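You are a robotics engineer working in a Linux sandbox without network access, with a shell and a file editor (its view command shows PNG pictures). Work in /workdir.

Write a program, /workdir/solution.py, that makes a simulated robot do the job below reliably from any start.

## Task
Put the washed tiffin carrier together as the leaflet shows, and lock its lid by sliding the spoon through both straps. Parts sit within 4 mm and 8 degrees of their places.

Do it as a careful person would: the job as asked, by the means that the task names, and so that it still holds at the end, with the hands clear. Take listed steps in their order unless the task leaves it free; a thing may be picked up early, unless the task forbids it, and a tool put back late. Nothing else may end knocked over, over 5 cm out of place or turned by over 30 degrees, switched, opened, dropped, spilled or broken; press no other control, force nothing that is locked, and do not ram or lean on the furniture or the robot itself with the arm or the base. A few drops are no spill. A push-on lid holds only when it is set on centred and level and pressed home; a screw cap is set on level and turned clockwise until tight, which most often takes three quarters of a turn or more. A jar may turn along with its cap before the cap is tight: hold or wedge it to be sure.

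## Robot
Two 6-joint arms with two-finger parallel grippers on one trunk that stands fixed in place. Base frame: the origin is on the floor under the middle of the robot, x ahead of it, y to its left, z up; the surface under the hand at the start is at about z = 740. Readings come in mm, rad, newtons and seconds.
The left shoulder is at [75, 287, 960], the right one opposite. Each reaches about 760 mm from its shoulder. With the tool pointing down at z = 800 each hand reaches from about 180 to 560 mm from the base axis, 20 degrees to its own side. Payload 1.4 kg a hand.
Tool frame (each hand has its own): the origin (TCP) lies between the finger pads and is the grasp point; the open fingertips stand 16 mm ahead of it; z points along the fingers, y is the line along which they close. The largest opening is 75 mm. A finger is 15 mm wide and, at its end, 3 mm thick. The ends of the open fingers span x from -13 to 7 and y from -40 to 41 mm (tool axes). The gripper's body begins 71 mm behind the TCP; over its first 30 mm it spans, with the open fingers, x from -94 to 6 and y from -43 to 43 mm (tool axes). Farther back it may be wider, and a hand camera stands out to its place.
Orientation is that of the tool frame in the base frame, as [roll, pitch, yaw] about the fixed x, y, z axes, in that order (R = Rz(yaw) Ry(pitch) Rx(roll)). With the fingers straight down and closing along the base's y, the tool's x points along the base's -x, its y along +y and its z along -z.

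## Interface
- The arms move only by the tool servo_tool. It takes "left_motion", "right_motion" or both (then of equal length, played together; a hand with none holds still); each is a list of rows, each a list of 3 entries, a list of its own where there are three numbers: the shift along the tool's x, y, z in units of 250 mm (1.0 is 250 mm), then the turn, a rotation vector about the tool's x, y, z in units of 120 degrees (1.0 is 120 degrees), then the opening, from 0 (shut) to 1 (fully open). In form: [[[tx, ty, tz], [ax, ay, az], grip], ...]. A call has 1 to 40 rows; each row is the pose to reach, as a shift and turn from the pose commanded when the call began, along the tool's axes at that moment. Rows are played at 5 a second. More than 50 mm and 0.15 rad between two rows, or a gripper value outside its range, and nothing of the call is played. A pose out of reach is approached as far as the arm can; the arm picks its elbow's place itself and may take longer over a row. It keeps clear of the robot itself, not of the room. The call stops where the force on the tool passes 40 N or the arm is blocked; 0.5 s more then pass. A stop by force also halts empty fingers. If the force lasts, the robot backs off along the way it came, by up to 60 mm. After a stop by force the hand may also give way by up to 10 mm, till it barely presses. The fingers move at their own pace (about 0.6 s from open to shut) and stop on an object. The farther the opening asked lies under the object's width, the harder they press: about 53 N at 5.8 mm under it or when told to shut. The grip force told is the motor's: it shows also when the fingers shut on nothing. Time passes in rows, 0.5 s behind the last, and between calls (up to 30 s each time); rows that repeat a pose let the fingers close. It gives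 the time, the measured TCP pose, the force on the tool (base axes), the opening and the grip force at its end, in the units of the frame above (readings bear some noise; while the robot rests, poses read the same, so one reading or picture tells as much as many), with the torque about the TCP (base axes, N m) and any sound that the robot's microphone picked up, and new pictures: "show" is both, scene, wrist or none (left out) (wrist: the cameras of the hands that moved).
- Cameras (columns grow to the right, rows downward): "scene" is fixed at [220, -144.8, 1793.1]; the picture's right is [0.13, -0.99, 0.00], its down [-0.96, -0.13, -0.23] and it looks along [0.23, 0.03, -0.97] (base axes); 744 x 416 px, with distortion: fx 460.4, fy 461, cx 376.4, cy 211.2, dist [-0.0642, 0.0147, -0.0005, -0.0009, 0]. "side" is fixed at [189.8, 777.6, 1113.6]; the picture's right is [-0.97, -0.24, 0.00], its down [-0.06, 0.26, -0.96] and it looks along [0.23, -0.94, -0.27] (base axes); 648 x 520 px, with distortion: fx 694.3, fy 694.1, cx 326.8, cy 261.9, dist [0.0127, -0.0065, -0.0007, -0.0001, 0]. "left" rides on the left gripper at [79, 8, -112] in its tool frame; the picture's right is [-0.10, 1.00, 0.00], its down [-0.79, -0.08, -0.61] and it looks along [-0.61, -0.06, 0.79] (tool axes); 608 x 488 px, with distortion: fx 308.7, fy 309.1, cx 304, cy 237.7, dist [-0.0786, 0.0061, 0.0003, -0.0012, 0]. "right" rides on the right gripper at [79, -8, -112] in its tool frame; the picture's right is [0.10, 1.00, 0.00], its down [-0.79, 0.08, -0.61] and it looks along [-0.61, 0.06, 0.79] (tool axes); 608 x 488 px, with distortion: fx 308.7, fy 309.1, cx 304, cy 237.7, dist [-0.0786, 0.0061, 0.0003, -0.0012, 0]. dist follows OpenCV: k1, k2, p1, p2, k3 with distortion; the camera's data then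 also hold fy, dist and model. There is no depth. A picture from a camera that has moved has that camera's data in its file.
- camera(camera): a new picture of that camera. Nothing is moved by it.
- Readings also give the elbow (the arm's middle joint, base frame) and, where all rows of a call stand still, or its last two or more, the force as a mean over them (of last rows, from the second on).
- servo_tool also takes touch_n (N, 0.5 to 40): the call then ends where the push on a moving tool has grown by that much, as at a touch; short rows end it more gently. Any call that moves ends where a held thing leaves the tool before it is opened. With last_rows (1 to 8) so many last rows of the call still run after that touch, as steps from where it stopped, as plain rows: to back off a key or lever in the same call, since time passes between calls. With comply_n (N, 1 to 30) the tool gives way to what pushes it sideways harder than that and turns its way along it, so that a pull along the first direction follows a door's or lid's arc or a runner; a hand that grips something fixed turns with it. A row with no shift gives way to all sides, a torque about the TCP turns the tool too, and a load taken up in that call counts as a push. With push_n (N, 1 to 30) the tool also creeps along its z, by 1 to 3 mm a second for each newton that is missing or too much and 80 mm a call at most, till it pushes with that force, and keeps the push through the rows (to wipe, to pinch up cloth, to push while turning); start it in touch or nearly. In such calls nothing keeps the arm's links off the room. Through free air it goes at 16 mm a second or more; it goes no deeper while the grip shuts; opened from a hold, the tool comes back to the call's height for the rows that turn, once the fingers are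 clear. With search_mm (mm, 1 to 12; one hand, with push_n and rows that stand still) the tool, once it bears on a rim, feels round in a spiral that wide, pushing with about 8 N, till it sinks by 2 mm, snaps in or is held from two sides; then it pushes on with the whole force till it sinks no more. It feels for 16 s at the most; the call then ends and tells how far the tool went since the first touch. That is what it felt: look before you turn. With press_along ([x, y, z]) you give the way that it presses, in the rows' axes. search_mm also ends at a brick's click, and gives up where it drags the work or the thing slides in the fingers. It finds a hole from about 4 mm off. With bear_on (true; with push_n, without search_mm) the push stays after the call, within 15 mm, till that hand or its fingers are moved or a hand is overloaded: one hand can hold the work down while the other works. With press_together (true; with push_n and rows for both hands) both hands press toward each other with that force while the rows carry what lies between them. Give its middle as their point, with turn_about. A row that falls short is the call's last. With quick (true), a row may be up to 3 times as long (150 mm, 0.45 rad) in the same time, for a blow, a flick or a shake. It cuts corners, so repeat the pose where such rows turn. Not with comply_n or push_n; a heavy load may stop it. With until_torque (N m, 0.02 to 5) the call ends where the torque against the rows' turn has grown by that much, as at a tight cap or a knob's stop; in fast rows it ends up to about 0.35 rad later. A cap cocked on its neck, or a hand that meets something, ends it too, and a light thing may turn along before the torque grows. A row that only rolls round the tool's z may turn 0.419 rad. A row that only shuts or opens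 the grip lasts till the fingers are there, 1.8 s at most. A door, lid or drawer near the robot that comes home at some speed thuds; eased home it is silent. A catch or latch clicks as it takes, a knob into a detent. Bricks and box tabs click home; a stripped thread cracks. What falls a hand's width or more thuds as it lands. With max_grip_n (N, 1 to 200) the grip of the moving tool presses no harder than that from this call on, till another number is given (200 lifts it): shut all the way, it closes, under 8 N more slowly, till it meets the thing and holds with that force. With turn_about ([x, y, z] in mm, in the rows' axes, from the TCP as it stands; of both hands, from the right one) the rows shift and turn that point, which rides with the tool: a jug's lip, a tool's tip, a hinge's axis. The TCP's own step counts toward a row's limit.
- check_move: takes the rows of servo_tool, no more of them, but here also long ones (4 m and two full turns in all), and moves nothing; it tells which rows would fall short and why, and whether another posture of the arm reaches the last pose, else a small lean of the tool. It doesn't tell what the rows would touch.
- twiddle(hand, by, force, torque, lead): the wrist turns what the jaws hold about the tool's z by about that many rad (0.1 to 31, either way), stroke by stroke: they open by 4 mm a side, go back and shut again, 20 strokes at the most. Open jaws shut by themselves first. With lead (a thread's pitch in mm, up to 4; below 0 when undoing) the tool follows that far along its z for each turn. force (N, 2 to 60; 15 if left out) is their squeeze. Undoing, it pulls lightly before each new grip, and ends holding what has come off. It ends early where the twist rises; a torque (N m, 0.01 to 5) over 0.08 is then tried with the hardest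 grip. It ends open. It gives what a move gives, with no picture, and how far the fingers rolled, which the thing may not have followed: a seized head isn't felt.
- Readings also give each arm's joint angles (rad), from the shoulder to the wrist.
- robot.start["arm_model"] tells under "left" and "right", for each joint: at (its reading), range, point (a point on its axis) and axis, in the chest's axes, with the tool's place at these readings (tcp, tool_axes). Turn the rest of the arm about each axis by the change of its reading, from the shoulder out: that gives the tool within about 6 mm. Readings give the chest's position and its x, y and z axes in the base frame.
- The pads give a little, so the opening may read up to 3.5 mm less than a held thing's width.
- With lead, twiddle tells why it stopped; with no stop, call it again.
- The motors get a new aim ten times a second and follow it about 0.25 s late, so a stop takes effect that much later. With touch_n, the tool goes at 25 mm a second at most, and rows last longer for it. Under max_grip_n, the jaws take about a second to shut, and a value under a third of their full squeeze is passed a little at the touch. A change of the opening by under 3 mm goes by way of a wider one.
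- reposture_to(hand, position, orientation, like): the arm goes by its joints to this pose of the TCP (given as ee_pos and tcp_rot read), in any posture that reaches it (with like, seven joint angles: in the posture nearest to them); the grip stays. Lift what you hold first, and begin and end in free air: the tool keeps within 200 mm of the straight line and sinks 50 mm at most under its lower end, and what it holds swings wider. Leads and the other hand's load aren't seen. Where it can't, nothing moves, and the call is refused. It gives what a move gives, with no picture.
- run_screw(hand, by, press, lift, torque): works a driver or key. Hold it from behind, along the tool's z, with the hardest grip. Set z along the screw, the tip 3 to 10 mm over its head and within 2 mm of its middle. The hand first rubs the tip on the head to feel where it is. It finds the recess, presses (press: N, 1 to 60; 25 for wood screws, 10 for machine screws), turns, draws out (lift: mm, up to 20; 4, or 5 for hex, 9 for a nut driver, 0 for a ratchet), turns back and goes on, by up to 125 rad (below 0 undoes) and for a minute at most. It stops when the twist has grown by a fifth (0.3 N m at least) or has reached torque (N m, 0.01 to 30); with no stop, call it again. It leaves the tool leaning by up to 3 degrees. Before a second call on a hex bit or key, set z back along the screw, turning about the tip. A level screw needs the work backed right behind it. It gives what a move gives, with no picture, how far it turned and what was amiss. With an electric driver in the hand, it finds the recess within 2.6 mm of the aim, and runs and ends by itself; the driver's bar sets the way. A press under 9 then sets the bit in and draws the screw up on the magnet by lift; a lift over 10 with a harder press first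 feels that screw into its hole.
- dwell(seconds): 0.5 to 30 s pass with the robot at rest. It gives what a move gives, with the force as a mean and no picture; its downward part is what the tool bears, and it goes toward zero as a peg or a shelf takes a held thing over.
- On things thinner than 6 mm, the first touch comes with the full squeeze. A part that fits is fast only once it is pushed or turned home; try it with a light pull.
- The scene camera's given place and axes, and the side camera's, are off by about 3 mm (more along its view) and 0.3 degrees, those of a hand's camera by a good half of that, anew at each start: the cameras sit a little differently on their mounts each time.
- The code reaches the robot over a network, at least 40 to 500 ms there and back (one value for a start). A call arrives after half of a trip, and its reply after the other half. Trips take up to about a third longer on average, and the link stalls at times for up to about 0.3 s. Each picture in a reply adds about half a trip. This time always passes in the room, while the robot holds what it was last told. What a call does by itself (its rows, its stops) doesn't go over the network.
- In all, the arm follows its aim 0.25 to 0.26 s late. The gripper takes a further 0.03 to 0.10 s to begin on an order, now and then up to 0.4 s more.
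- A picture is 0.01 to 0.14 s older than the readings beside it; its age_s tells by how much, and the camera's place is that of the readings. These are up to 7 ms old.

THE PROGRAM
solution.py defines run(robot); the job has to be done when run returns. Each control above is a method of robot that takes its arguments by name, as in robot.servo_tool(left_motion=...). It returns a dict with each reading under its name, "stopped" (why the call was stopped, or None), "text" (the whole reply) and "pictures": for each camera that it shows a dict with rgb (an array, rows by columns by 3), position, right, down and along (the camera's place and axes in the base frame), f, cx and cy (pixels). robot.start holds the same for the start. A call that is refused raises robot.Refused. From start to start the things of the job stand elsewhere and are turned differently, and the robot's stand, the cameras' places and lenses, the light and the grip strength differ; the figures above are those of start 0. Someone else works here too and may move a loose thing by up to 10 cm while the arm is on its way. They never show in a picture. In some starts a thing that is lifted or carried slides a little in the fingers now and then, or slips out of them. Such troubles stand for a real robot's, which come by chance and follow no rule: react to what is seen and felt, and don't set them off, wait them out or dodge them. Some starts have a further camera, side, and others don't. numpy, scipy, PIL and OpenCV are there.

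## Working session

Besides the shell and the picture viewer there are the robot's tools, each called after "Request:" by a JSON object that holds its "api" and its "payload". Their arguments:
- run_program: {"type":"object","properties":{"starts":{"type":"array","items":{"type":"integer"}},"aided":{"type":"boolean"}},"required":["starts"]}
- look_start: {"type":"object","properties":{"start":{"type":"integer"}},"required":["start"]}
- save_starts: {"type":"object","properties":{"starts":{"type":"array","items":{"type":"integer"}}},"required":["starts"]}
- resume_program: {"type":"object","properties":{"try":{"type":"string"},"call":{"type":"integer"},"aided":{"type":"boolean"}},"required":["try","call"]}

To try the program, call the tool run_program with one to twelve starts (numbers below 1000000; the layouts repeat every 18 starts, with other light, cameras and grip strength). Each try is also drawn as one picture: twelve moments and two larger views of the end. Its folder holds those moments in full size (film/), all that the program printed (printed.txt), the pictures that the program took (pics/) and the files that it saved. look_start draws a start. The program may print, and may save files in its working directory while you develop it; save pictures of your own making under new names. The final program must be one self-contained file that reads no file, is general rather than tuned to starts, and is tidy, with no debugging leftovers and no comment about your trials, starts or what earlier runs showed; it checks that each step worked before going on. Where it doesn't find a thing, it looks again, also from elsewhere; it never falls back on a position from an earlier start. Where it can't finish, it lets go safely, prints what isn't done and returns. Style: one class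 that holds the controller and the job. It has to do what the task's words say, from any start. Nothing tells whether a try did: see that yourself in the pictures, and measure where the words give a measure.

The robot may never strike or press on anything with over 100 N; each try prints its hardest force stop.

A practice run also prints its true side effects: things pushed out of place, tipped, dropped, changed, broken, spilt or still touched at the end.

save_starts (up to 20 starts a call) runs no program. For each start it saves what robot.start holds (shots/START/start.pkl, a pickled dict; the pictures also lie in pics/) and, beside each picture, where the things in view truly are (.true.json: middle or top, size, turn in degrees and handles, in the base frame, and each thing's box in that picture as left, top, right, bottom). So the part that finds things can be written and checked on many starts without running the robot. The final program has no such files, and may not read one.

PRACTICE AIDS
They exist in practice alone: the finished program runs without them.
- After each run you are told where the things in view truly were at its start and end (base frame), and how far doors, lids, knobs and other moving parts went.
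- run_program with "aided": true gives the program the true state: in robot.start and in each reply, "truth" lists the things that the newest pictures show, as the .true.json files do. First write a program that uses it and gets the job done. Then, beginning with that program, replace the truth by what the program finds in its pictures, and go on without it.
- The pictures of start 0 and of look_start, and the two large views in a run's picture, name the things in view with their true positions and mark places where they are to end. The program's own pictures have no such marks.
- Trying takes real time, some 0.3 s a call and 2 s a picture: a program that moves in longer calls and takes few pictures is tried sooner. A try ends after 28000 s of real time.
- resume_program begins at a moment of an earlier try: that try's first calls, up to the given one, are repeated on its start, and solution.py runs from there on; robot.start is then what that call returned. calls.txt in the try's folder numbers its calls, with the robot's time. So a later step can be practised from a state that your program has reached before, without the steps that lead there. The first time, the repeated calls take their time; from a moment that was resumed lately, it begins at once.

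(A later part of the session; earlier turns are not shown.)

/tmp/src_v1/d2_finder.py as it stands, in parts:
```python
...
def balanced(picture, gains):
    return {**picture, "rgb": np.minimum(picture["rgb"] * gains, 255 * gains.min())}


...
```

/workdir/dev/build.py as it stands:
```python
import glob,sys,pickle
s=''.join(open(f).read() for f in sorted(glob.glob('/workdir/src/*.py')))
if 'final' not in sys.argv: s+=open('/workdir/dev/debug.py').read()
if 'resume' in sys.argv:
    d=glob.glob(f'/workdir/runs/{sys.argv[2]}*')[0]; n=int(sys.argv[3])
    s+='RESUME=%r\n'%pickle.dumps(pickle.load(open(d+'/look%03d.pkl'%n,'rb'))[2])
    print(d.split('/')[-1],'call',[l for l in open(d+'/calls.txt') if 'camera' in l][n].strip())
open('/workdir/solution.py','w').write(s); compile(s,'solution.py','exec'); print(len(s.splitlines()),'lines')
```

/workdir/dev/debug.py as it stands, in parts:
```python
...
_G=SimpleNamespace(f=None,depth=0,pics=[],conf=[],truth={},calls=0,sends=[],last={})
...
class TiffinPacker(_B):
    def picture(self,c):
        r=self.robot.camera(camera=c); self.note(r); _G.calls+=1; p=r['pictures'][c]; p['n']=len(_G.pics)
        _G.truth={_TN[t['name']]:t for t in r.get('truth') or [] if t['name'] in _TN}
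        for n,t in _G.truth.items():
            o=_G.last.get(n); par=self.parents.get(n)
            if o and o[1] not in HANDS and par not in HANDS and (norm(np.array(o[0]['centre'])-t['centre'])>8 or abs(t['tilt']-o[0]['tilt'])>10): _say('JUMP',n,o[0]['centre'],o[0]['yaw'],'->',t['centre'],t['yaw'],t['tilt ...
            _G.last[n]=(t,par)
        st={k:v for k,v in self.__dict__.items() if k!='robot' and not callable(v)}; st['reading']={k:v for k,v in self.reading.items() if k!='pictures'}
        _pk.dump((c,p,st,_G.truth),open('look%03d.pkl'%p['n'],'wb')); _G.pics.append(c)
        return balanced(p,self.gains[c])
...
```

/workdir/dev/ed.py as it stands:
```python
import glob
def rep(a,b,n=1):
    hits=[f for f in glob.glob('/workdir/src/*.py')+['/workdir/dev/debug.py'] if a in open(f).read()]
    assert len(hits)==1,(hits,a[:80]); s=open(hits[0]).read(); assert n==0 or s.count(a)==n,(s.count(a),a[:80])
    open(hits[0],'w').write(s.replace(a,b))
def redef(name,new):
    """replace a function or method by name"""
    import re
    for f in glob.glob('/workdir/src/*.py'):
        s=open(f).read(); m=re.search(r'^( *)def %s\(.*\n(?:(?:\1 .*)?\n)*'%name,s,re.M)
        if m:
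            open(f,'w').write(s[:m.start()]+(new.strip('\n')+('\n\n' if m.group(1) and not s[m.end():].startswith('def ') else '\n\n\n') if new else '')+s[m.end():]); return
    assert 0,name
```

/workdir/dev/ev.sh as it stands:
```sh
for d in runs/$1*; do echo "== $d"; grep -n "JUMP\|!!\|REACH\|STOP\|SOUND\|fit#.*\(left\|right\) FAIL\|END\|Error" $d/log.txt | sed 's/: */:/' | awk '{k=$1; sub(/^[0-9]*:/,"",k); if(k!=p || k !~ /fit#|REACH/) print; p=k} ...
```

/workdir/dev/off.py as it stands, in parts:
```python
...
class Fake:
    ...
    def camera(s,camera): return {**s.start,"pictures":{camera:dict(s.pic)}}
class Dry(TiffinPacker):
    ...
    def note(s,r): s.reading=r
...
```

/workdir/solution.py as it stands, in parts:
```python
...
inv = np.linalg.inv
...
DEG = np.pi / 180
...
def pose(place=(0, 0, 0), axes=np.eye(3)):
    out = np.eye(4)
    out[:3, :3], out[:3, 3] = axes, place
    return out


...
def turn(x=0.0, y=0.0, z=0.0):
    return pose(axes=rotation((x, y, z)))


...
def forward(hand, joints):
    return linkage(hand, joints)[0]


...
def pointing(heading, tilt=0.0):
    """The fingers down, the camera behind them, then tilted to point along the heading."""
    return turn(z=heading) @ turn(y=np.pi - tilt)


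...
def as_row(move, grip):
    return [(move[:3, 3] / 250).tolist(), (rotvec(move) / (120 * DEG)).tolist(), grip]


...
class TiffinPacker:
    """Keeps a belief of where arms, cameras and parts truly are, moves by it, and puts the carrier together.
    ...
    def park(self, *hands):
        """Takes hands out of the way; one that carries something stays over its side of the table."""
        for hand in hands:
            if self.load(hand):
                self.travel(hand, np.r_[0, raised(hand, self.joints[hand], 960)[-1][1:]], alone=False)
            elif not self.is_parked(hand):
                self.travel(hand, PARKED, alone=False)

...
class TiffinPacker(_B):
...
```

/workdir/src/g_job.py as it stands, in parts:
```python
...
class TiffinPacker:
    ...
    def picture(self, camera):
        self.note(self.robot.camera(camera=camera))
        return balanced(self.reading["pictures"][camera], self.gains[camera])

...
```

Request:
{"api": "run_program", "payload": {"starts": [1,2,3,5,10,13,14,15,16,17], "aided": true}}

```text
start 1: the program crashed; ended at 9 s after 3 calls; force stops 0; side effects: none; picture: runs/018_start1/film.png
truly, at the start (base frame, mm): tiffin frame middle [596.0, 62.0, 820.0], turned -161.0 degrees; green tin middle [393.0, -206.0, 763.0], turned -178.0 degrees; yellow tin middle [587.0, 261.0, 763.0], turned -19.0 degrees; red tin middle [398.0, 324.0, 763.0], turned -161.0 degrees; rice rack middle [431.0, 152.0, 755.0], turned -96.0 degrees; divider middle [437.0, 1.0, 755.0], turned 151.0 degrees; sauce cup middle [536.0, -61.0, 754.0], turned -100.0 degrees; tiffin lid middle [554.0, -198.0, 762.0], turned -1.0 degrees; long spoon middle [326.0, 32.0, 757.0], turned -93.0 degrees; spoon rest middle [326.0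, 35.0, 748.0], turned -93.0 degrees; thumb nut middle [356.0, 480.0, 748.0], turned -90.0 degrees; new washer middle [441.0, 475.0, 759.0], turned -90.0 degrees; knurled headgear middle [526.0, 465.0, 778.0], turned -90.0 degrees
truly, at the end (base frame, mm): tiffin frame middle [596.0, 62.0, 820.0], turned -161.0 degrees; green tin middle [393.0, -206.0, 763.0], turned -178.0 degrees; yellow tin middle [587.0, 261.0, 763.0], turned -19.0 degrees; red tin middle [398.0, 324.0, 763.0], turned -161.0 degrees; rice rack middle [431.0, 152.0, 755.0], turned -96.0 degrees; divider middle [437.0, 1.0, 755.0], turned 151.0 degrees; sauce cup middle [536.0, -61.0, 754.0], turned -100.0 degrees; tiffin lid middle [554.0, -198.0, 762.0], turned -1.0 degrees; long spoon middle [326.0, 32.0, 757.0], turned -93.0 degrees; thumb nut middle [356.0, 480.0, 748.0], turned -90.0 degrees; spoon rest middle [326.0, 35.0, 748.0], turned -93.0 degrees; new washer middle [441.0, 475.0, 759.0], turned -90.0 degrees; cross handle middle [361.0, 725.0, 746.0], turned -75.0 degrees
ad_tool
    return pose(self.reading[hand + "_ee_pos"], Rotation.from_euler("xyz", self.reading[hand + "_tcp_rot"]).as_matrix())
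                ~~~~~~~~~~~~^^^^^^^^^^^^^^^^^^
KeyError: 'left_ee_pos'

Traceback (most recent call last):
  File "solution.py", line 1667, in run
    _say('END t',job.reading['t'],'cpu',round(_tm.process_time()),'pics',len(_G.pics),job.done); _pk.dump(_G.sends,open('sends.pkl','wb'))
                 ~~~~~~~~~~~^^^^^
KeyError: 't'

start 2: the program crashed; ended at 9 s after 3 calls; force stops 0; side effects: none; picture: runs/018_start2/film.png
truly, at the start (base frame, mm): tiffin frame middle [582.0, 68.0, 820.0], turned -72.0 degrees; green tin middle [389.0, -184.0, 763.0], turned -5.0 degrees; yellow tin middle [556.0, 299.0, 763.0], turned -97.0 degrees; red tin middle [374.0, 301.0, 763.0], turned -153.0 degrees; rice rack middle [437.0, 124.0, 755.0], turned -82.0 degrees; divider middle [443.0, -52.0, 755.0], turned -17.0 degrees; sauce cup middle [630.0, -73.0, 754.0], turned 52.0 degrees; tiffin lid middle [580.0, -222.0, 762.0], turned 158.0 degrees; long spoon middle [335.0, 33.0, 757.0], turned -83.0 degrees; spoon rest middle [335.0, 36.0, 748.0], turned -83.0 degrees; thumb nut middle [356.0, 480.0, 748.0], turned -90.0 degrees; new washer middle [441.0, 475.0, 759.0], turned -90.0 degrees; knurled headgear middle [526.0, 465.0, 778.0], turned -90.0 degrees
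truly, at the end (base frame, mm): tiffin frame middle [582.0, 68.0, 820.0], turned -72.0 degrees; green tin middle [389.0, -184.0, 763.0], turned -5.0 degrees; yellow tin middle [556.0, 299.0, 763.0], turned -97.0 degrees; red tin middle [374.0, 301.0, 763.0], turned -153.0 degrees; rice rack middle [437.0, 124.0, 755.0], turned -82.0 degrees; divider middle [443.0, -52.0, 755.0], turned -17.0 degrees; sauce cup middle [630.0, -73.0, 754.0], turned 52.0 degrees; tiffin lid middle [580.0, -222.0, 762.0], turned 158.0 degrees; long spoon middle [335.0, 33.0, 757.0], turned -83.0 degrees; thumb nut middle [356.0, 480.0, 748.0], turned -90.0 degrees; spoon rest middle [335.0, 36.0, 748.0], turned -83.0 degrees; new washer middle [441.0, 475.0, 759.0], turned -90.0 degrees; cross handle middle [361.0, 725.0, 746.0], turned -75.0 degrees
ad_tool
    return pose(self.reading[hand + "_ee_pos"], Rotation.from_euler("xyz", self.reading[hand + "_tcp_rot"]).as_matrix())
                ~~~~~~~~~~~~^^^^^^^^^^^^^^^^^^
KeyError: 'left_ee_pos'

Traceback (most recent call last):
  File "solution.py", line 1667, in run
    _say('END t',job.reading['t'],'cpu',round(_tm.process_time()),'pics',len(_G.pics),job.done); _pk.dump(_G.sends,open('sends.pkl','wb'))
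                 ~~~~~~~~~~~^^^^^
KeyError: 't'

start 3: the program crashed; ended at 9 s after 3 calls; force stops 0; side effects: none; picture: runs/018_start3/film.png
truly, at the start (base frame, mm): tiffin frame middle [593.0, -86.0, 820.0], turned -100.0 degrees; green tin middle [402.0, -342.0, 763.0], turned -1.0 degrees; yellow tin middle [529.0, 114.0, 763.0], turned 89.0 degrees; red tin middle [372.0, 167.0, 763.0], turned -178.0 degrees; rice rack middle [437.0, -55.0, 755.0], turned -98.0 degrees; divider middle [439.0, -199.0, 755.0], turned -33.0 degrees; sauce cup middle [544.0, -229.0, 754.0], turned -168.0 degrees; tiffin lid middle [571.0, -332.0, 762.0], turned -1.0 degrees; long spoon middle [338.0, -122.0, 757.0], turned -90.0 degrees; spoon rest middle [338.0, -118.0, 748.0], turned -90.0 degrees; thumb nut middle [356.0, 330.0, 748.0], turned -90.0 degrees; new washer middle [441.0, 325.0, 759.0], turned -90.0 degrees; knurled headgear middle [526.0, 315.0, 778.0], turned -90.0 degrees
truly, at the end (base frame, mm): tiffin frame middle [593.0, -86.0, 820.0], turned -100.0 degrees; green tin middle [402.0, -342.0, 763.0], turned -1.0 degrees; yellow tin middle [529.0, 114.0, 763.0], turned 89.0 degrees; red tin middle [372.0, 167.0, 763.0], turned -178.0 degrees; rice rack middle [437.0, -55.0, 755.0], turned -98.0 degrees; divider middle [439.0, -199.0, 755.0], turned -33.0 degrees; sauce cup middle [544.0, -229.0, 754.0], turned -168.0 degrees; tiffin lid middle [571.0, -332.0, 762.0], turned -1.0 degrees; long spoon middle [338.0, -122.0, 757.0], turned -90.0 degrees; spoon rest middle [338.0, -118.0, 748.0], turned -90.0 degrees; cross handle middle [361.0, 575.0, 746.0], turned -75.0 degrees; thumb nut middle [356.0, 330.0, 748.0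], turned -90.0 degrees
ad_tool
    return pose(self.reading[hand + "_ee_pos"], Rotation.from_euler("xyz", self.reading[hand + "_tcp_rot"]).as_matrix())
                ~~~~~~~~~~~~^^^^^^^^^^^^^^^^^^
KeyError: 'left_ee_pos'

Traceback (most recent call last):
  File "solution.py", line 1667, in run
    _say('END t',job.reading['t'],'cpu',round(_tm.process_time()),'pics',len(_G.pics),job.done); _pk.dump(_G.sends,open('sends.pkl','wb'))
                 ~~~~~~~~~~~^^^^^
KeyError: 't'

start 5: the program crashed; ended at 9 s after 3 calls; force stops 0; side effects: none; picture: runs/018_start5/film.png
truly, at the start (base frame, mm): tiffin frame middle [446.0, 0.0, 820.0], turned -90.0 degrees; green tin middle [290.0, -231.0, 763.0], turned -58.0 degrees; yellow tin middle [495.0, 237.0, 763.0], turned -107.0 degrees; red tin middle [286.0, 284.0, 763.0], turned 114.0 degrees; rice rack middle [322.0, 88.0, 755.0], turned -98.0 degrees; divider middle [309.0, -67.0, 755.0], turned 8.0 degrees; sauce cup middle [540.0, 32.0, 754.0], turned 100.0 degrees; tiffin lid middle [476.0, -168.0, 762.0], turned -2.0 degrees; long spoon middle [225.0, -4.0, 757.0], turned -94.0 degrees; spoon rest middle [225.0, -1.0, 748.0], turned -94.0 degrees; new washer middle [341.0, 425.0, 759.0], turned -90.0 degrees; knurled headgear middle [426.0, 415.0, 778.0], turned -90.0 degrees; thumb nut middle [256.0, 430.0, 748.0], turned -90.0 degrees; tiffin leaflet middle [685.0, 0.0, 873.0], turned -90.0 degrees
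truly, at the end (base frame, mm): tiffin frame middle [446.0, 0.0, 820.0], turned -90.0 degrees; green tin middle [290.0, -231.0, 763.0], turned -58.0 degrees; yellow tin middle [495.0, 237.0, 763.0], turned -107.0 degrees; red tin middle [286.0, 284.0, 763.0], turned 114.0 degrees; rice rack middle [322.0, 88.0, 755.0], turned -98.0 degrees; divider middle [309.0, -67.0, 755.0], turned 8.0 degrees; sauce cup middle [540.0, 32.0, 754.0], turned 100.0 degrees; tiffin lid middle [476.0, -168.0, 762.0], turned -2.0 degrees; long spoon middle [225.0, -4.0, 757.0], turned -94.0 degrees; spoon rest middle [225.0, -1.0, 748.0], turned -94.0 degrees; thumb nut middle [256.0, 430.0, 748.0], turned -90.0 degrees; cross handle middle [261.0, 675.0, 746.0], turned -75.0 degrees; new washer middle [341.0, 425.0, 759.0], turned -90.0 degrees; knurled headgear middle [426.0, 415.0, 778.0], turned -90.0 degrees; scrap tray middle [391.0, 715.0, 753.0], turned -88.0 degrees
ad_tool
    return pose(self.reading[hand + "_ee_pos"], Rotation.from_euler("xyz", self.reading[hand + "_tcp_rot"]).as_matrix())
                ~~~~~~~~~~~~^^^^^^^^^^^^^^^^^^
KeyError: 'left_ee_pos'

Traceback (most recent call last):
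  File "solution.py", line 1667, in run
    _say('END t',job.reading['t'],'cpu',round(_tm.process_time()),'pics',len(_G.pics),job.done); _pk.dump(_G.sends,open('sends.pkl','wb'))
                 ~~~~~~~~~~~^^^^^
KeyError: 't'

start 10: the program crashed; ended at 9 s after 3 calls; force stops 0; side effects: none; picture: runs/018_start10/film.png
truly, at the start (base frame, mm): tiffin frame middle [526.0, 59.0, 820.0], turned 168.0 degrees; green tin middle [298.0, -299.0, 763.0], turned -18.0 degrees; yellow tin middle [481.0, 264.0, 763.0], turned -179.0 degrees; red tin middle [296.0, 205.0, 763.0], turned -131.0 degrees; rice rack middle [373.0, 16.0, 755.0], turned -85.0 degrees; divider middle [374.0, -153.0, 755.0], turned -10.0 degrees; sauce cup middle [525.0, -128.0, 754.0], turned -118.0 degrees; tiffin lid middle [512.0, -319.0, 762.0], turned 163.0 degrees; long spoon middle [270.0, -48.0, 757.0], turned -91.0 degrees; spoon rest middle [271.0, -45.0, 748.0], turned -91.0 degrees; thumb nut middle [306.0, 380.0, 748.0], turned -90.0 degrees; new washer middle [391.0, 375.0, 759.0], turned -90.0 degrees; knurled headgear middle [476.0, 365.0, 778.0], turned -90.0 degrees
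truly, at the end (base frame, mm): tiffin frame middle [526.0, 59.0, 820.0], turned 168.0 degrees; green tin middle [298.0, -299.0, 763.0], turned -18.0 degrees; yellow tin middle [481.0, 264.0, 763.0], turned -179.0 degrees; red tin middle [296.0, 205.0, 763.0], turned -131.0 degrees; rice rack middle [373.0, 16.0, 755.0], turned -85.0 degrees; divider middle [374.0, -153.0, 755.0], turned -10.0 degrees; sauce cup middle [525.0, -128.0, 754.0], turned -118.0 degrees; tiffin lid middle [512.0, -319.0, 762.0], turned 163.0 degrees; long spoon middle [270.0, -48.0, 757.0], turned -91.0 degrees; spoon rest middle [271.0, -45.0, 748.0], turned -91.0 degrees; thumb nut middle [306.0, 380.0, 748.0], turned -90.0 degrees; cross handle middle [311.0, 625.0, 746.0], turned -75.0 degrees; new washer middle [391.0, 375.0, 759.0], turned -90.0 degrees
ad_tool
    return pose(self.reading[hand + "_ee_pos"], Rotation.from_euler("xyz", self.reading[hand + "_tcp_rot"]).as_matrix())
                ~~~~~~~~~~~~^^^^^^^^^^^^^^^^^^
KeyError: 'left_ee_pos'

Traceback (most recent call last):
  File "solution.py", line 1667, in run
    _say('END t',job.reading['t'],'cpu',round(_tm.process_time()),'pics',len(_G.pics),job.done); _pk.dump(_G.sends,open('sends.pkl','wb'))
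                 ~~~~~~~~~~~^^^^^
KeyError: 't'

start 13: the program crashed; ended at 8 s after 3 calls; force stops 0; side effects: none; picture: runs/018_start13/film.png
truly, at the start (base frame, mm): tiffin frame middle [596.0, 137.0, 820.0], turned 165.0 degrees; green tin middle [395.0, -188.0, 763.0], turned -11.0 degrees; yellow tin middle [570.0, 301.0, 763.0], turned 175.0 degrees; red tin middle [406.0, 343.0, 763.0], turned -97.0 degrees; rice rack middle [447.0, 91.0, 755.0], turned -81.0 degrees; divider middle [439.0, -47.0, 755.0], turned -24.0 degrees; sauce cup middle [545.0, -23.0, 754.0], turned 100.0 degrees; tiffin lid middle [593.0, -193.0, 762.0], turned 9.0 degrees; long spoon middle [314.0, 72.0, 757.0], turned -88.0 degrees; spoon rest middle [314.0, 75.0, 748.0], turned -88.0 degrees; thumb nut middle [356.0, 480.0, 748.0], turned -90.0 degrees; new washer middle [441.0, 475.0, 759.0], turned -90.0 degrees; knurled headgear middle [526.0, 465.0, 778.0], turned -90.0 degrees
truly, at the end (base frame, mm): tiffin frame middle [596.0, 137.0, 820.0], turned 165.0 degrees; green tin middle [395.0, -188.0, 763.0], turned -11.0 degrees; yellow tin middle [570.0, 301.0, 763.0], turned 175.0 degrees; red tin middle [406.0, 343.0, 763.0], turned -97.0 degrees; rice rack middle [447.0, 91.0, 755.0], turned -81.0 degrees; divider middle [439.0, -47.0, 755.0], turned -24.0 degrees; sauce cup middle [545.0, -23.0, 754.0], turned 100.0 degrees; tiffin lid middle [593.0, -193.0, 762.0], turned 9.0 degrees; long spoon middle [314.0, 72.0, 757.0], turned -88.0 degrees; thumb nut middle [356.0, 480.0, 748.0], turned -90.0 degrees; spoon rest middle [314.0, 75.0, 748.0], turned -88.0 degrees; new washer middle [441.0, 475.0, 759.0], turned -90.0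 degrees; cross handle middle [361.0, 725.0, 746.0], turned -75.0 degrees
ad_tool
    return pose(self.reading[hand + "_ee_pos"], Rotation.from_euler("xyz", self.reading[hand + "_tcp_rot"]).as_matrix())
                ~~~~~~~~~~~~^^^^^^^^^^^^^^^^^^
KeyError: 'left_ee_pos'

Traceback (most recent call last):
  File "solution.py", line 1667, in run
    _say('END t',job.reading['t'],'cpu',round(_tm.process_time()),'pics',len(_G.pics),job.done); _pk.dump(_G.sends,open('sends.pkl','wb'))
                 ~~~~~~~~~~~^^^^^
KeyError: 't'

start 14: the program crashed; ended at 8 s after 3 calls; force stops 0; side effects: none; picture: runs/018_start14/film.png
truly, at the start (base frame, mm): tiffin frame middle [593.0, -138.0, 820.0], turned 73.0 degrees; green tin middle [373.0, -311.0, 763.0], turned 9.0 degrees; yellow tin middle [572.0, 172.0, 763.0], turned -24.0 degrees; red tin middle [382.0, 185.0, 763.0], turned -113.0 degrees; rice rack middle [426.0, 0.0, 755.0], turned -104.0 degrees; divider middle [444.0, -148.0, 755.0], turned 179.0 degrees; sauce cup middle [620.0, 25.0, 754.0], turned -23.0 degrees; tiffin lid middle [564.0, -324.0, 762.0], turned 22.0 degrees; long spoon middle [316.0, -120.0, 757.0], turned -92.0 degrees; thumb nut middle [356.0, 330.0, 748.0], turned -90.0 degrees; cross handle middle [361.0, 575.0, 746.0], turned -75.0 degrees; spoon rest middle [317.0, -117.0, 748.0], turned -92.0 degrees; new washer middle [441.0, 325.0, 759.0], turned -90.0 degrees; scrap tray middle [491.0, 615.0, 753.0], turned -88.0 degrees; knurled headgear middle [526.0, 315.0, 778.0], turned -90.0 degrees; bell cover middle [596.0, 400.0, 760.0], turned -90.0 degrees
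truly, at the end (base frame, mm): tiffin frame middle [593.0, -138.0, 820.0], turned 73.0 degrees; green tin middle [373.0, -311.0, 763.0], turned 9.0 degrees; yellow tin middle [572.0, 172.0, 763.0], turned -24.0 degrees; red tin middle [382.0, 185.0, 763.0], turned -113.0 degrees; rice rack middle [426.0, 0.0, 755.0], turned -104.0 degrees; divider middle [444.0, -148.0, 755.0], turned 179.0 degrees; sauce cup middle [620.0, 25.0, 754.0], turned -23.0 degrees; tiffin lid middle [564.0, -324.0, 762.0], turned 22.0 degrees; long spoon middle [316.0, -120.0, 757.0], turned -92.0 degrees; spoon rest middle [317.0, -117.0, 748.0], turned -92.0 degrees; cross handle middle [361.0, 575.0, 746.0], turned -75.0 degrees; thumb nut middle [356.0, 330.0, 748.0], turned -90.0 degrees
ad_tool
    return pose(self.reading[hand + "_ee_pos"], Rotation.from_euler("xyz", self.reading[hand + "_tcp_rot"]).as_matrix())
                ~~~~~~~~~~~~^^^^^^^^^^^^^^^^^^
KeyError: 'left_ee_pos'

Traceback (most recent call last):
  File "solution.py", line 1667, in run
    _say('END t',job.reading['t'],'cpu',round(_tm.process_time()),'pics',len(_G.pics),job.done); _pk.dump(_G.sends,open('sends.pkl','wb'))
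                 ~~~~~~~~~~~^^^^^
KeyError: 't'

start 15: the program crashed; ended at 10 s after 3 calls; force stops 0; side effects: none; picture: runs/018_start15/film.png
truly, at the start (base frame, mm): tiffin frame middle [538.0, -106.0, 820.0], turned -97.0 degrees; green tin middle [340.0, -338.0, 763.0], turned -7.0 degrees; yellow tin middle [520.0, 81.0, 763.0], turned 2.0 degrees; red tin middle [342.0, 183.0, 763.0], turned -58.0 degrees; rice rack middle [368.0, -57.0, 755.0], turned -90.0 degrees; divider middle [413.0, -190.0, 755.0], turned -21.0 degrees; sauce cup middle [520.0, -223.0, 754.0], turned -96.0 degrees; tiffin lid middle [514.0, -326.0, 762.0], turned 2.0 degrees; long spoon middle [284.0, -101.0, 757.0], turned -90.0 degrees; spoon rest middle [284.0, -98.0, 748.0], turned -90.0 degrees; thumb nut middle [306.0, 330.0, 748.0], turned -90.0 degrees; new washer middle [391.0, 325.0, 759.0], turned -90.0 degrees; knurled headgear middle [476.0, 315.0, 778.0], turned -90.0 degrees; tiffin leaflet middle [710.0, -85.0, 873.0], turned -90.0 degrees
truly, at the end (base frame, mm): tiffin frame middle [538.0, -106.0, 820.0], turned -97.0 degrees; green tin middle [340.0, -338.0, 763.0], turned -7.0 degrees; yellow tin middle [520.0, 81.0, 763.0], turned 2.0 degrees; red tin middle [342.0, 183.0, 763.0], turned -58.0 degrees; rice rack middle [368.0, -57.0, 755.0], turned -90.0 degrees; divider middle [413.0, -190.0, 755.0], turned -21.0 degrees; sauce cup middle [520.0, -223.0, 754.0], turned -96.0 degrees; tiffin lid middle [514.0, -326.0, 762.0], turned 2.0 degrees; long spoon middle [284.0, -101.0, 757.0], turned -90.0 degrees; spoon rest middle [284.0, -98.0, 748.0], turned -90.0 degrees; cross handle middle [311.0, 575.0, 746.0],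 turned -75.0 degrees; thumb nut middle [306.0, 330.0, 748.0], turned -90.0 degrees; new washer middle [391.0, 325.0, 759.0], turned -90.0 degrees; scrap tray middle [441.0, 615.0, 753.0], turned -88.0 degrees
ad_tool
    return pose(self.reading[hand + "_ee_pos"], Rotation.from_euler("xyz", self.reading[hand + "_tcp_rot"]).as_matrix())
                ~~~~~~~~~~~~^^^^^^^^^^^^^^^^^^
KeyError: 'left_ee_pos'

Traceback (most recent call last):
  File "solution.py", line 1667, in run
    _say('END t',job.reading['t'],'cpu',round(_tm.process_time()),'pics',len(_G.pics),job.done); _pk.dump(_G.sends,open('sends.pkl','wb'))
                 ~~~~~~~~~~~^^^^^
KeyError: 't'

start 16: the program crashed; ended at 9 s after 3 calls; force stops 0; side effects: none; picture: runs/018_start16/film.png
truly, at the start (base frame, mm): tiffin frame middle [539.0, -25.0, 820.0], turned -155.0 degrees; green tin middle [315.0, -289.0, 763.0], turned 2.0 degrees; yellow tin middle [516.0, 203.0, 763.0], turned 171.0 degrees; red tin middle [324.0, 178.0, 763.0], turned 29.0 degrees; rice rack middle [378.0, 17.0, 755.0], turned -81.0 degrees; divider middle [362.0, -152.0, 755.0], turned 171.0 degrees; sauce cup middle [468.0, -169.0, 754.0], turned -104.0 degrees; tiffin lid middle [524.0, -286.0, 762.0], turned 7.0 degrees; long spoon middle [275.0, -47.0, 757.0], turned -88.0 degrees; spoon rest middle [275.0, -44.0, 748.0], turned -88.0 degrees; thumb nut middle [306.0, 380.0, 748.0], turned -90.0 degrees; new washer middle [391.0, 375.0, 759.0], turned -90.0 degrees; knurled headgear middle [476.0, 365.0, 778.0], turned -90.0 degrees; tiffin leaflet middle [735.0, -50.0, 873.0], turned -90.0 degrees
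truly, at the end (base frame, mm): tiffin frame middle [539.0, -25.0, 820.0], turned -155.0 degrees; green tin middle [315.0, -289.0, 763.0], turned 2.0 degrees; yellow tin middle [516.0, 203.0, 763.0], turned 171.0 degrees; red tin middle [324.0, 178.0, 763.0], turned 29.0 degrees; rice rack middle [378.0, 17.0, 755.0], turned -81.0 degrees; divider middle [362.0, -152.0, 755.0], turned 171.0 degrees; sauce cup middle [468.0, -169.0, 754.0], turned -104.0 degrees; tiffin lid middle [524.0, -286.0, 762.0], turned 7.0 degrees; long spoon middle [275.0, -47.0, 757.0], turned -88.0 degrees; spoon rest middle [275.0, -44.0, 748.0], turned -88.0 degrees; thumb nut middle [306.0, 380.0, 748.0], turned -90.0 degrees; cross handle middle [311.0, 625.0, 746.0], turned -75.0 degrees; new washer middle [391.0, 375.0, 759.0], turned -90.0 degrees
ad_tool
    return pose(self.reading[hand + "_ee_pos"], Rotation.from_euler("xyz", self.reading[hand + "_tcp_rot"]).as_matrix())
                ~~~~~~~~~~~~^^^^^^^^^^^^^^^^^^
KeyError: 'left_ee_pos'

Traceback (most recent call last):
  File "solution.py", line 1667, in run
    _say('END t',job.reading['t'],'cpu',round(_tm.process_time()),'pics',len(_G.pics),job.done); _pk.dump(_G.sends,open('sends.pkl','wb'))
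                 ~~~~~~~~~~~^^^^^
KeyError: 't'

start 17: the program crashed; ended at 9 s after 3 calls; force stops 0; side effects: none; picture: runs/018_start17/film.png
truly, at the start (base frame, mm): tiffin frame middle [536.0, -49.0, 820.0], turned -3.0 degrees; green tin middle [321.0, -362.0, 763.0], turned -43.0 degrees; yellow tin middle [541.0, 125.0, 763.0], turned 82.0 degrees; red tin middle [346.0, 188.0, 763.0], turned 131.0 degrees; rice rack middle [396.0, -4.0, 755.0], turned -89.0 degrees; divider middle [376.0, -181.0, 755.0], turned 82.0 degrees; sauce cup middle [532.0, -145.0, 754.0], turned -92.0 degrees; tiffin lid middle [523.0, -327.0, 762.0], turned 1.0 degrees; long spoon middle [273.0, -34.0, 757.0], turned -89.0 degrees; spoon rest middle [273.0, -30.0, 748.0], turned -89.0 degrees; thumb nut middle [306.0, 330.0, 748.0], turned -90.0 degrees; new washer middle [391.0, 325.0, 759.0], turned -90.0 degrees; knurled headgear middle [476.0, 315.0, 778.0], turned -90.0 degrees; bell cover middle [546.0, 400.0, 760.0], turned -90.0 degrees; tiffin leaflet middle [735.0, -100.0, 873.0], turned -90.0 degrees
truly, at the end (base frame, mm): tiffin frame middle [536.0, -49.0, 820.0], turned -3.0 degrees; green tin middle [321.0, -362.0, 763.0], turned -43.0 degrees; yellow tin middle [541.0, 125.0, 763.0], turned 82.0 degrees; red tin middle [346.0, 188.0, 763.0], turned 131.0 degrees; rice rack middle [396.0, -4.0, 755.0], turned -89.0 degrees; divider middle [376.0, -181.0, 755.0], turned 82.0 degrees; sauce cup middle [532.0, -145.0, 754.0], turned -92.0 degrees; tiffin lid middle [523.0, -327.0, 762.0], turned 1.0 degrees; long spoon middle [273.0, -34.0, 757.0], turned -89.0 degrees; spoon rest middle [273.0, -30.0, 748.0], turned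 -89.0 degrees; cross handle middle [311.0, 575.0, 746.0], turned -75.0 degrees; thumb nut middle [306.0, 330.0, 748.0], turned -90.0 degrees; new washer middle [391.0, 325.0, 759.0], turned -90.0 degrees
ad_tool
    return pose(self.reading[hand + "_ee_pos"], Rotation.from_euler("xyz", self.reading[hand + "_tcp_rot"]).as_matrix())
                ~~~~~~~~~~~~^^^^^^^^^^^^^^^^^^
KeyError: 'left_ee_pos'

Traceback (most recent call last):
  File "solution.py", line 1667, in run
    _say('END t',job.reading['t'],'cpu',round(_tm.process_time()),'pics',len(_G.pics),job.done); _pk.dump(_G.sends,open('sends.pkl','wb'))
                 ~~~~~~~~~~~^^^^^
KeyError: 't'
```

```bash
cd /workdir && python3 - <<'E'
exec(open('dev/ed.py').read())
rep('''        self.note(self.robot.camera(camera=camera))
        return balanced(self.reading["pictures"][camera], self.gains[camera])''','''        self.note(self.robot.dwell(seconds=0.5))
        return balanced(self.robot.camera(camera=camera)["pictures"][camera], self.gains[camera])''')
rep("r=self.robot.camera(camera=c); self.note(r); _G.calls+=1;","self.note(self.robot.dwell(seconds=0.5)); r=self.robot.camera(camera=c); _G.calls+=2;")
E
python3 dev/build.py; rm -rf runs/018_*; cat dev/off.py | head -30
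```

```text
1667 lines
# kinematic dry run: ideal arm, no pictures after the survey
import sys,os,glob,pickle
os.environ['OPENBLAS_NUM_THREADS']='1'
os.makedirs('/tmp/off',exist_ok=True); os.chdir('/tmp/off')
exec(open('/workdir/solution.py').read())
class Fake:
    def __init__(s,st,pic): s.start=st; s.pic=pic
    def camera(s,camera): return {**s.start,"pictures":{camera:dict(s.pic)}}
class Dry(TiffinPacker):
    def send(s,h,c): pass
    def note(s,r): s.reading=r
    def follow(s,h,way,learn=True):
        s.joints[h]=np.array(way[-1]); n=s.load(h)
        if s.clutter is not None and len(way)>8:
            T=true_tool(h,way,s.errors[s.slots[h]]); g=[room(t,q[5],s.openings[h],s.obstacles(n),n and (n,s.poses[n])) for t,q in zip(T,way)]
            _say('follow',h,len(way),'gap %.0f %.0f %.0f'%(g[0],min(g),g[-1]),'top %.0f'%T[:,2,3].max(),'lean %.0f'%max(lean_of(t@s.poses[n])/DEG for t in T) if n else '')
    def fit(s,c,p,wanted=()): return TiffinPacker.fit(s,c,p,wanted) if c=='scene' else dict.fromkeys(s.known(),1)
    def settle(s,*a): pass
    def meets_body(s,*a): return False
    def sits(s,n): return True
for a in sys.argv[1:]:
    if a.isdigit():
        st,log,_=pickle.load(open(f'/workdir/runs/005_start{a}/log.pkl','rb')); pic=log[0][2]['pictures']['scene']
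    j=Dry(Fake(st,pic)); t=_tm.time(); j.run(); print(a,j.done,round(_tm.time()-t))
```

Request:
{"api": "run_program", "payload": {"starts": [5,10], "aided": true}}

```text
start 5: the program ran to its end; ended at 845 s after 949 calls; force stops 0; side effects: none; picture: runs/019_start5/film.png
truly, at the start (base frame, mm): tiffin frame middle [446.0, 0.0, 820.0], turned -90.0 degrees; green tin middle [290.0, -231.0, 763.0], turned -58.0 degrees; yellow tin middle [495.0, 237.0, 763.0], turned -107.0 degrees; red tin middle [286.0, 284.0, 763.0], turned 114.0 degrees; rice rack middle [322.0, 88.0, 755.0], turned -98.0 degrees; divider middle [309.0, -67.0, 755.0], turned 8.0 degrees; sauce cup middle [540.0, 32.0, 754.0], turned 100.0 degrees; tiffin lid middle [476.0, -168.0, 762.0], turned -2.0 degrees; long spoon middle [225.0, -4.0, 757.0], turned -94.0 degrees; spoon rest middle [225.0, -1.0, 748.0], turned -94.0 degrees; new washer middle [341.0, 425.0, 759.0], turned -90.0 degrees; knurled headgear middle [426.0, 415.0, 778.0], turned -90.0 degrees; thumb nut middle [256.0, 430.0, 748.0], turned -90.0 degrees; tiffin leaflet middle [685.0, 0.0, 873.0], turned -90.0 degrees
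truly, at the end (base frame, mm): tiffin frame middle [446.0, 0.0, 820.0], turned -90.0 degrees; green tin middle [445.0, 0.0, 767.0], turned 90.0 degrees; yellow tin middle [447.0, 0.0, 809.0], turned -90.0 degrees; red tin middle [445.0, -1.0, 851.0], turned -90.0 degrees; rice rack middle [446.0, 0.0, 766.0], turned -157.0 degrees; divider middle [447.0, -9.0, 808.0], turned -89.0 degrees; sauce cup middle [447.0, -3.0, 849.0], turned 73.0 degrees; tiffin lid middle [447.0, 1.0, 890.0], turned -90.0 degrees; long spoon middle [225.0, -4.0, 757.0], turned -94.0 degrees; spoon rest middle [225.0, -1.0, 748.0], turned -94.0 degrees; thumb nut middle [256.0, 430.0, 748.0], turned -90.0 degrees; cross handle middle [261.0, 675.0, 746.0], turned -75.0 degrees; new washer middle [341.0, 425.0, 759.0], turned -90.0 degrees; knurled headgear middle [426.0, 415.0, 778.0], turned -90.0 degrees
Trying again: the right hand did not get there: the robot is in its own way.
Trying again: no way to bring the spoon to its place.
Trying again: no way to bring the spoon to its place.
Trying again: no way to bring the spoon to its place.
Trying again: no way to bring the spoon to its place.
Trying again: no way to bring the spoon to its place.
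Trying again: no way to bring the spoon to its place.
Trying again: no way to bring the spoon to its place.
Stopped: the spoon could not be put in its place. Not done: spoon.

start 10: the program ran to its end; ended at 711 s after 372 calls; force stops 0; side effects: none; picture: runs/019_start10/film.png
truly, at the start (base frame, mm): tiffin frame middle [526.0, 59.0, 820.0], turned 168.0 degrees; green tin middle [298.0, -299.0, 763.0], turned -18.0 degrees; yellow tin middle [481.0, 264.0, 763.0], turned -179.0 degrees; red tin middle [296.0, 205.0, 763.0], turned -131.0 degrees; rice rack middle [373.0, 16.0, 755.0], turned -85.0 degrees; divider middle [374.0, -153.0, 755.0], turned -10.0 degrees; sauce cup middle [525.0, -128.0, 754.0], turned -118.0 degrees; tiffin lid middle [512.0, -319.0, 762.0], turned 163.0 degrees; long spoon middle [270.0, -48.0, 757.0], turned -91.0 degrees; spoon rest middle [271.0, -45.0, 748.0], turned -91.0 degrees; thumb nut middle [306.0, 380.0, 748.0], turned -90.0 degrees; new washer middle [391.0, 375.0, 759.0], turned -90.0 degrees; knurled headgear middle [476.0, 365.0, 778.0], turned -90.0 degrees
truly, at the end (base frame, mm): tiffin frame middle [501.0, -25.0, 820.0], turned 90.0 degrees; green tin middle [502.0, -25.0, 767.0], turned 90.0 degrees; yellow tin middle [502.0, -26.0, 809.0], turned 90.0 degrees; red tin middle [502.0, -25.0, 851.0], turned 90.0 degrees; rice rack middle [502.0, -23.0, 766.0], turned -171.0 degrees; divider middle [504.0, -36.0, 808.0], turned -90.0 degrees; sauce cup middle [503.0, -28.0, 849.0], turned -149.0 degrees; tiffin lid middle [500.0, -25.0, 890.0], turned 90.0 degrees; long spoon middle [501.0, -46.0, 881.0], turned -90.0 degrees; spoon rest middle [271.0, -45.0,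 748.0], turned -91.0 degrees; thumb nut middle [306.0, 380.0, 748.0], turned -90.0 degrees; cross handle middle [311.0, 625.0, 746.0], turned -75.0 degrees; new washer middle [391.0, 375.0, 759.0], turned -90.0 degrees
```

```bash
cd /workdir; bash dev/ev.sh 019 250 20; grep -n "install spoon" runs/019_start5/log.txt | head -2; awk '/install spoon/{f=1} f' runs/019_start5/log.txt | head -40 | cut -c1-220
```

```text
== runs/019_start10
280:END t 710.9 cpu 37 pics 82 ['green', 'rack', 'yellow', 'divider', 'red', 'cup', 'lid', 'spoon']
== runs/019_start5
243:REACH ["right hand out of reach, approached as far as the arm can: row 3 (row 3: the arm would meet the robot's body; short by 5.0 mm and 0.0 rad)"]
244:!! the right hand did not get there: the robot is in its own way
254:!! no way to bring the spoon to its place
261:!! no way to bring the spoon to its place
268:!! no way to bring the spoon to its place
275:!! no way to bring the spoon to its place
282:!! no way to bring the spoon to its place
289:!! no way to bring the spoon to its place
296:!! no way to bring the spoon to its place
297:END t 822.0 cpu 49 pics 75 ['green', 'rack', 'yellow', 'divider', 'red', 'cup', 'lid']
239:> install spoon c314 t653
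250:> install spoon c325 t677
> install spoon c314 t653
 > pick spoon  c314 t653
  plan spoon 1.1 right [106 -0 6] tilt 31 [444 -3 880] 0.1s
  fit#67 right OK spo:61/86/86
  REACH ["right hand out of reach, approached as far as the arm can: row 3 (row 3: the arm would meet the robot's body; short by 5.0 mm and 0.0 rad)"]
  !! the right hand did not get there: the robot is in its own way
> recover c318 t664
 grip right 52 -> 51.5 0.0
 grip right 52 -> 51.5 0.1
 grip right 52 -> 51.5 0.0
 fit#68 scene OK fra:170/80/81 spo:57/88/87
> install spoon c325 t677
 > pick spoon  c325 t677
  plan spoon None 0.1s
  plan spoon None 0.2s
  !! no way to bring the spoon to its place
> recover c325 t677
 fit#69 scene OK fra:169/80/82 spo:57/88/87
> install spoon c327 t702
 > pick spoon  c327 t702
  plan spoon None 0.1s
  plan spoon None 0.1s
  !! no way to bring the spoon to its place
> recover c327 t702
 fit#70 scene OK fra:170/80/82 spo:57/88/87
> install spoon c329 t726
 > pick spoon  c329 t726
  plan spoon None 0.1s
  plan spoon None 0.2s
  !! no way to bring the spoon to its place
> recover c329 t726
 fit#71 scene OK fra:172/80/81 spo:57/88/87
> install spoon c331 t749
 > pick spoon  c331 t749
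  plan spoon None 0.1s
  plan spoon None 0.2s
  !! no way to bring the spoon to its place
> recover c331 t749
 fit#72 scene OK fra:171/80/81 spo:57/88/87
> install spoon c333 t773
```

View /workdir/runs/019_start5/film.png

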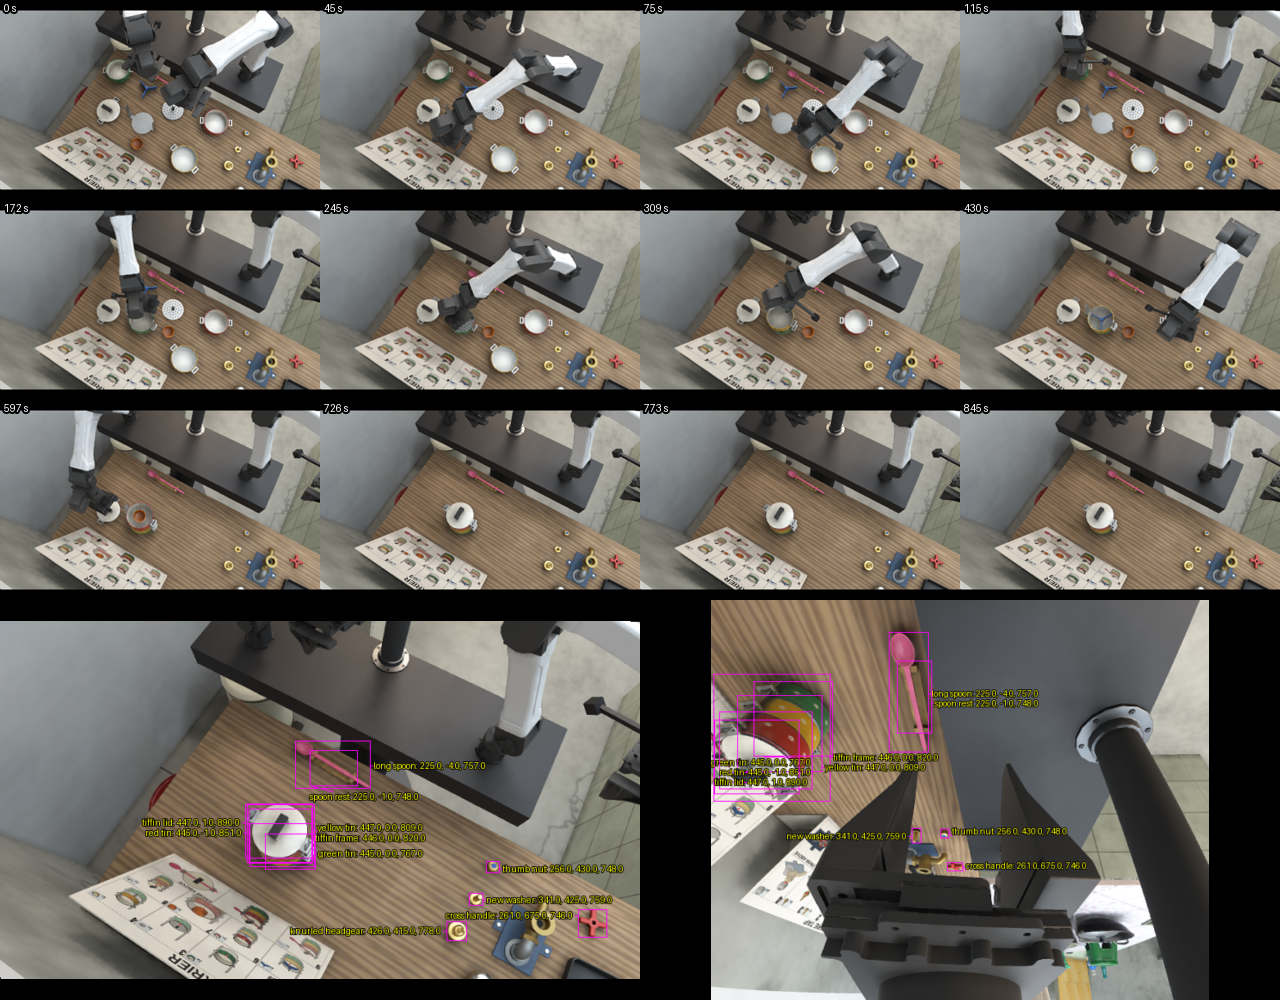

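```bash
cd /workdir && wc -l runs/019_start5/calls.txt; grep -n "check_move" runs/019_start5/calls.txt | head -30 | cut -c1-200; grep -n camera runs/019_start5/calls.txt | sed -n 66,70p; python3 dev/build.py resume 019_start5 67
```

```text
949 runs/019_start5/calls.txt
37:37 89.3 s check_move
38:38 89.6 s check_move
39:39 89.8 s check_move
85:85 182.2 s check_move
86:86 182.4 s check_move
87:87 182.7 s check_move
88:88 183.0 s check_move
89:89 183.3 s check_move
90:90 183.5 s check_move
168:168 330.6 s check_move
169:169 330.9 s check_move
170:170 331.1 s check_move
171:171 331.4 s check_move
172:172 331.7 s check_move
173:173 331.9 s check_move
174:174 332.2 s check_move
175:175 332.5 s check_move
176:176 332.8 s check_move
177:177 333.0 s check_move
178:178 333.3 s check_move
179:179 333.6 s check_move
180:180 333.8 s check_move
181:181 334.1 s check_move
182:182 334.3 s check_move
222:222 422.5 s check_move
260:260 496.1 s check_move
261:261 496.4 s check_move
262:262 496.6 s check_move
263:263 496.9 s check_move
264:264 497.3 s check_move
356:356 640.5 s camera
363:363 653.3 s camera
375:375 662.4 s camera
384:384 677.5 s camera
465:465 701.9 s camera
019_start5 call 375 662.4 s camera
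1668 lines
```

```bash
cd /workdir && python3 dev/build.py final && cat >> solution.py <<'E'

def run(robot):
    j=TiffinPacker(robot); h='right'; f=open('log.txt','w')
    def ask(T,via=None,g=1.0):
        rows=[as_row(inv(forward(h,j.commands[h]))@t,g) for t in ([via] if via is not None else [])+[T]]
        return robot.check_move(right_motion=rows)['text']
    def hold(x,z,tilt,lean): return pose((x,-85,z))@turn(z=np.pi/2)@turn(x=lean*DEG)@pointing(0,tilt*DEG)
    for state in (0,1):
        print('state',state,file=f)
        for x in (260,225,200,180): print(x,repr(ask(hold(x,762,30,0))),file=f)
        for x in (260,225,200,180): print('via',x,repr(ask(hold(x,762,30,0),hold(330,950,30,0))),file=f)
        if state==0: j.park(h)
    for g in (1.0,0.0):
      for lean in (-14,-7,0,7,14,21) if g else (0,):
        for z in (762,792,830):
            lo,hi=140,268
            for _ in range(6):
                m=(lo+hi)/2
                t=ask(hold(m,z,30,lean),hold(330,950,30,0),g)
                if 'would meet' in t: lo=m
                else: hi=m
            print('g',g,'lean',lean,'z',z,'xmin',hi,file=f)
    f.close()
E
```

```text
1573 lines
```

Request:
{"api": "run_program", "payload": {"starts": [5], "aided": true}}

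```text
start 5: the program ran to its end; ended at 41 s after 143 calls; force stops 0; side effects: none; picture: runs/020_start5/film.png
truly, at the start (base frame, mm): tiffin frame middle [446.0, 0.0, 820.0], turned -90.0 degrees; green tin middle [290.0, -231.0, 763.0], turned -58.0 degrees; yellow tin middle [495.0, 237.0, 763.0], turned -107.0 degrees; red tin middle [286.0, 284.0, 763.0], turned 114.0 degrees; rice rack middle [322.0, 88.0, 755.0], turned -98.0 degrees; divider middle [309.0, -67.0, 755.0], turned 8.0 degrees; sauce cup middle [540.0, 32.0, 754.0], turned 100.0 degrees; tiffin lid middle [476.0, -168.0, 762.0], turned -2.0 degrees; long spoon middle [225.0, -4.0, 757.0], turned -94.0 degrees; spoon rest middle [225.0, -1.0, 748.0], turned -94.0 degrees; new washer middle [341.0, 425.0, 759.0], turned -90.0 degrees; knurled headgear middle [426.0, 415.0, 778.0], turned -90.0 degrees; thumb nut middle [256.0, 430.0, 748.0], turned -90.0 degrees; tiffin leaflet middle [685.0, 0.0, 873.0], turned -90.0 degrees
truly, at the end (base frame, mm): tiffin frame middle [446.0, 0.0, 820.0], turned -90.0 degrees; green tin middle [290.0, -231.0, 763.0], turned -58.0 degrees; yellow tin middle [495.0, 237.0, 763.0], turned -107.0 degrees; red tin middle [286.0, 284.0, 763.0], turned 114.0 degrees; rice rack middle [322.0, 88.0, 755.0], turned -98.0 degrees; divider middle [309.0, -67.0, 755.0], turned 8.0 degrees; sauce cup middle [540.0, 32.0, 754.0], turned 100.0 degrees; tiffin lid middle [476.0, -168.0, 762.0], turned -2.0 degrees; long spoon middle [225.0, -4.0, 757.0], turned -94.0 degrees; spoon rest middle [225.0, -1.0, 748.0], turned -94.0 degrees; new washer middle [341.0, 425.0, 759.0], turned -90.0 degrees; knurled headgear middle [426.0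, 415.0, 778.0], turned -90.0 degrees; thumb nut middle [256.0, 430.0, 748.0], turned -90.0 degrees; tiffin leaflet middle [685.0, 0.0, 873.0], turned -90.0 degrees
```

```bash
cd /workdir && cat $(ls -d runs/* | tail -1)/log.txt | cut -c1-420
```

```text
state 0
260 'every row is in reach'
225 "right hand would fall short: row 1 (row 1: the arm would meet the robot's body; short by 25.0 mm and 0.175 rad; no clear posture reaches the last pose from here; it does with the tool turned by [-0.192, 0.157, 0.087] rad about the base axes)"
200 "right hand would fall short: row 1 (row 1: the arm would meet the robot's body; short by 64.0 mm and 0.454 rad; no clear posture reaches the last pose from here; it does with the tool turned by [0.0, 0.454, 0.262] rad about the base axes)"
180 "right hand would fall short: row 1 (row 1: the arm would meet the robot's body; short by 81.0 mm and 0.559 rad; no clear posture reaches the last pose from here)"
via 260 'every row is in reach'
via 225 'every row is in reach'
via 200 "right hand would fall short: row 2 (row 2: the arm would meet the robot's body; short by 46.0 mm and 0.0 rad; no clear posture reaches the last pose from here; it does with the tool turned by [0.0, 0.454, 0.262] rad about the base axes)"
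via 180 "right hand would fall short: row 2 (row 2: the arm would meet the robot's body; short by 72.0 mm and 0.0 rad; no clear posture reaches the last pose from here)"
state 1
260 "right hand would fall short: row 1 (row 1: the arm would meet the robot's body; short by 133.0 mm and 0.157 rad; another posture of the arm reaches the last pose)"
225 "right hand would fall short: row 1 (row 1: the arm would meet the robot's body; short by 126.0 mm and 0.157 rad; no clear posture reaches the last pose from here; it does with the tool turned by [-0.192, 0.157, 0.087] rad about the base axes)"
200 "right hand would fall short: row 1 (row 1: the arm would meet the robot's body; short by 122.0 mm and 0.157 rad; no clear posture reaches the last pose from here; it does with the tool turned by [0.0, 0.454, 0.262] rad about the base axes)"
180 "right hand would fall short: row 1 (row 1: the arm would meet the robot's body; short by 120.0 mm and 0.157 rad; no clear posture reaches the last pose from here)"
via 260 'every row is in reach'
via 225 "right hand would fall short: row 2 (row 2: the arm would meet the robot's body; short by 7.0 mm and 0.0 rad; no clear posture reaches the last pose from here; it does with the tool turned by [-0.192, 0.157, 0.087] rad about the base axes)"
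via 200 "right hand would fall short: row 2 (row 2: the arm would meet the robot's body; short by 48.0 mm and 0.0 rad; no clear posture reaches the last pose from here; it does with the tool turned by [0.0, 0.454, 0.262] rad about the base axes)"
via 180 "right hand would fall short: row 2 (row 2: the arm would meet the robot's body; short by 73.0 mm and 0.0 rad; no clear posture reaches the last pose from here)"
g 1.0 lean -14 z 762 xmin 250.0
g 1.0 lean -14 z 792 xmin 246.0
g 1.0 lean -14 z 830 xmin 234.0
g 1.0 lean -7 z 762 xmin 240.0
g 1.0 lean -7 z 792 xmin 236.0
g 1.0 lean -7 z 830 xmin 224.0
g 1.0 lean 0 z 762 xmin 228.0
g 1.0 lean 0 z 792 xmin 228.0
g 1.0 lean 0 z 830 xmin 218.0
g 1.0 lean 7 z 762 xmin 222.0
g 1.0 lean 7 z 792 xmin 222.0
g 1.0 lean 7 z 830 xmin 212.0
g 1.0 lean 14 z 762 xmin 214.0
g 1.0 lean 14 z 792 xmin 214.0
g 1.0 lean 14 z 830 xmin 208.0
g 1.0 lean 21 z 762 xmin 208.0
g 1.0 lean 21 z 792 xmin 208.0
g 1.0 lean 21 z 830 xmin 208.0
g 0.0 lean 0 z 762 xmin 228.0
g 0.0 lean 0 z 792 xmin 228.0
g 0.0 lean 0 z 830 xmin 218.0
```

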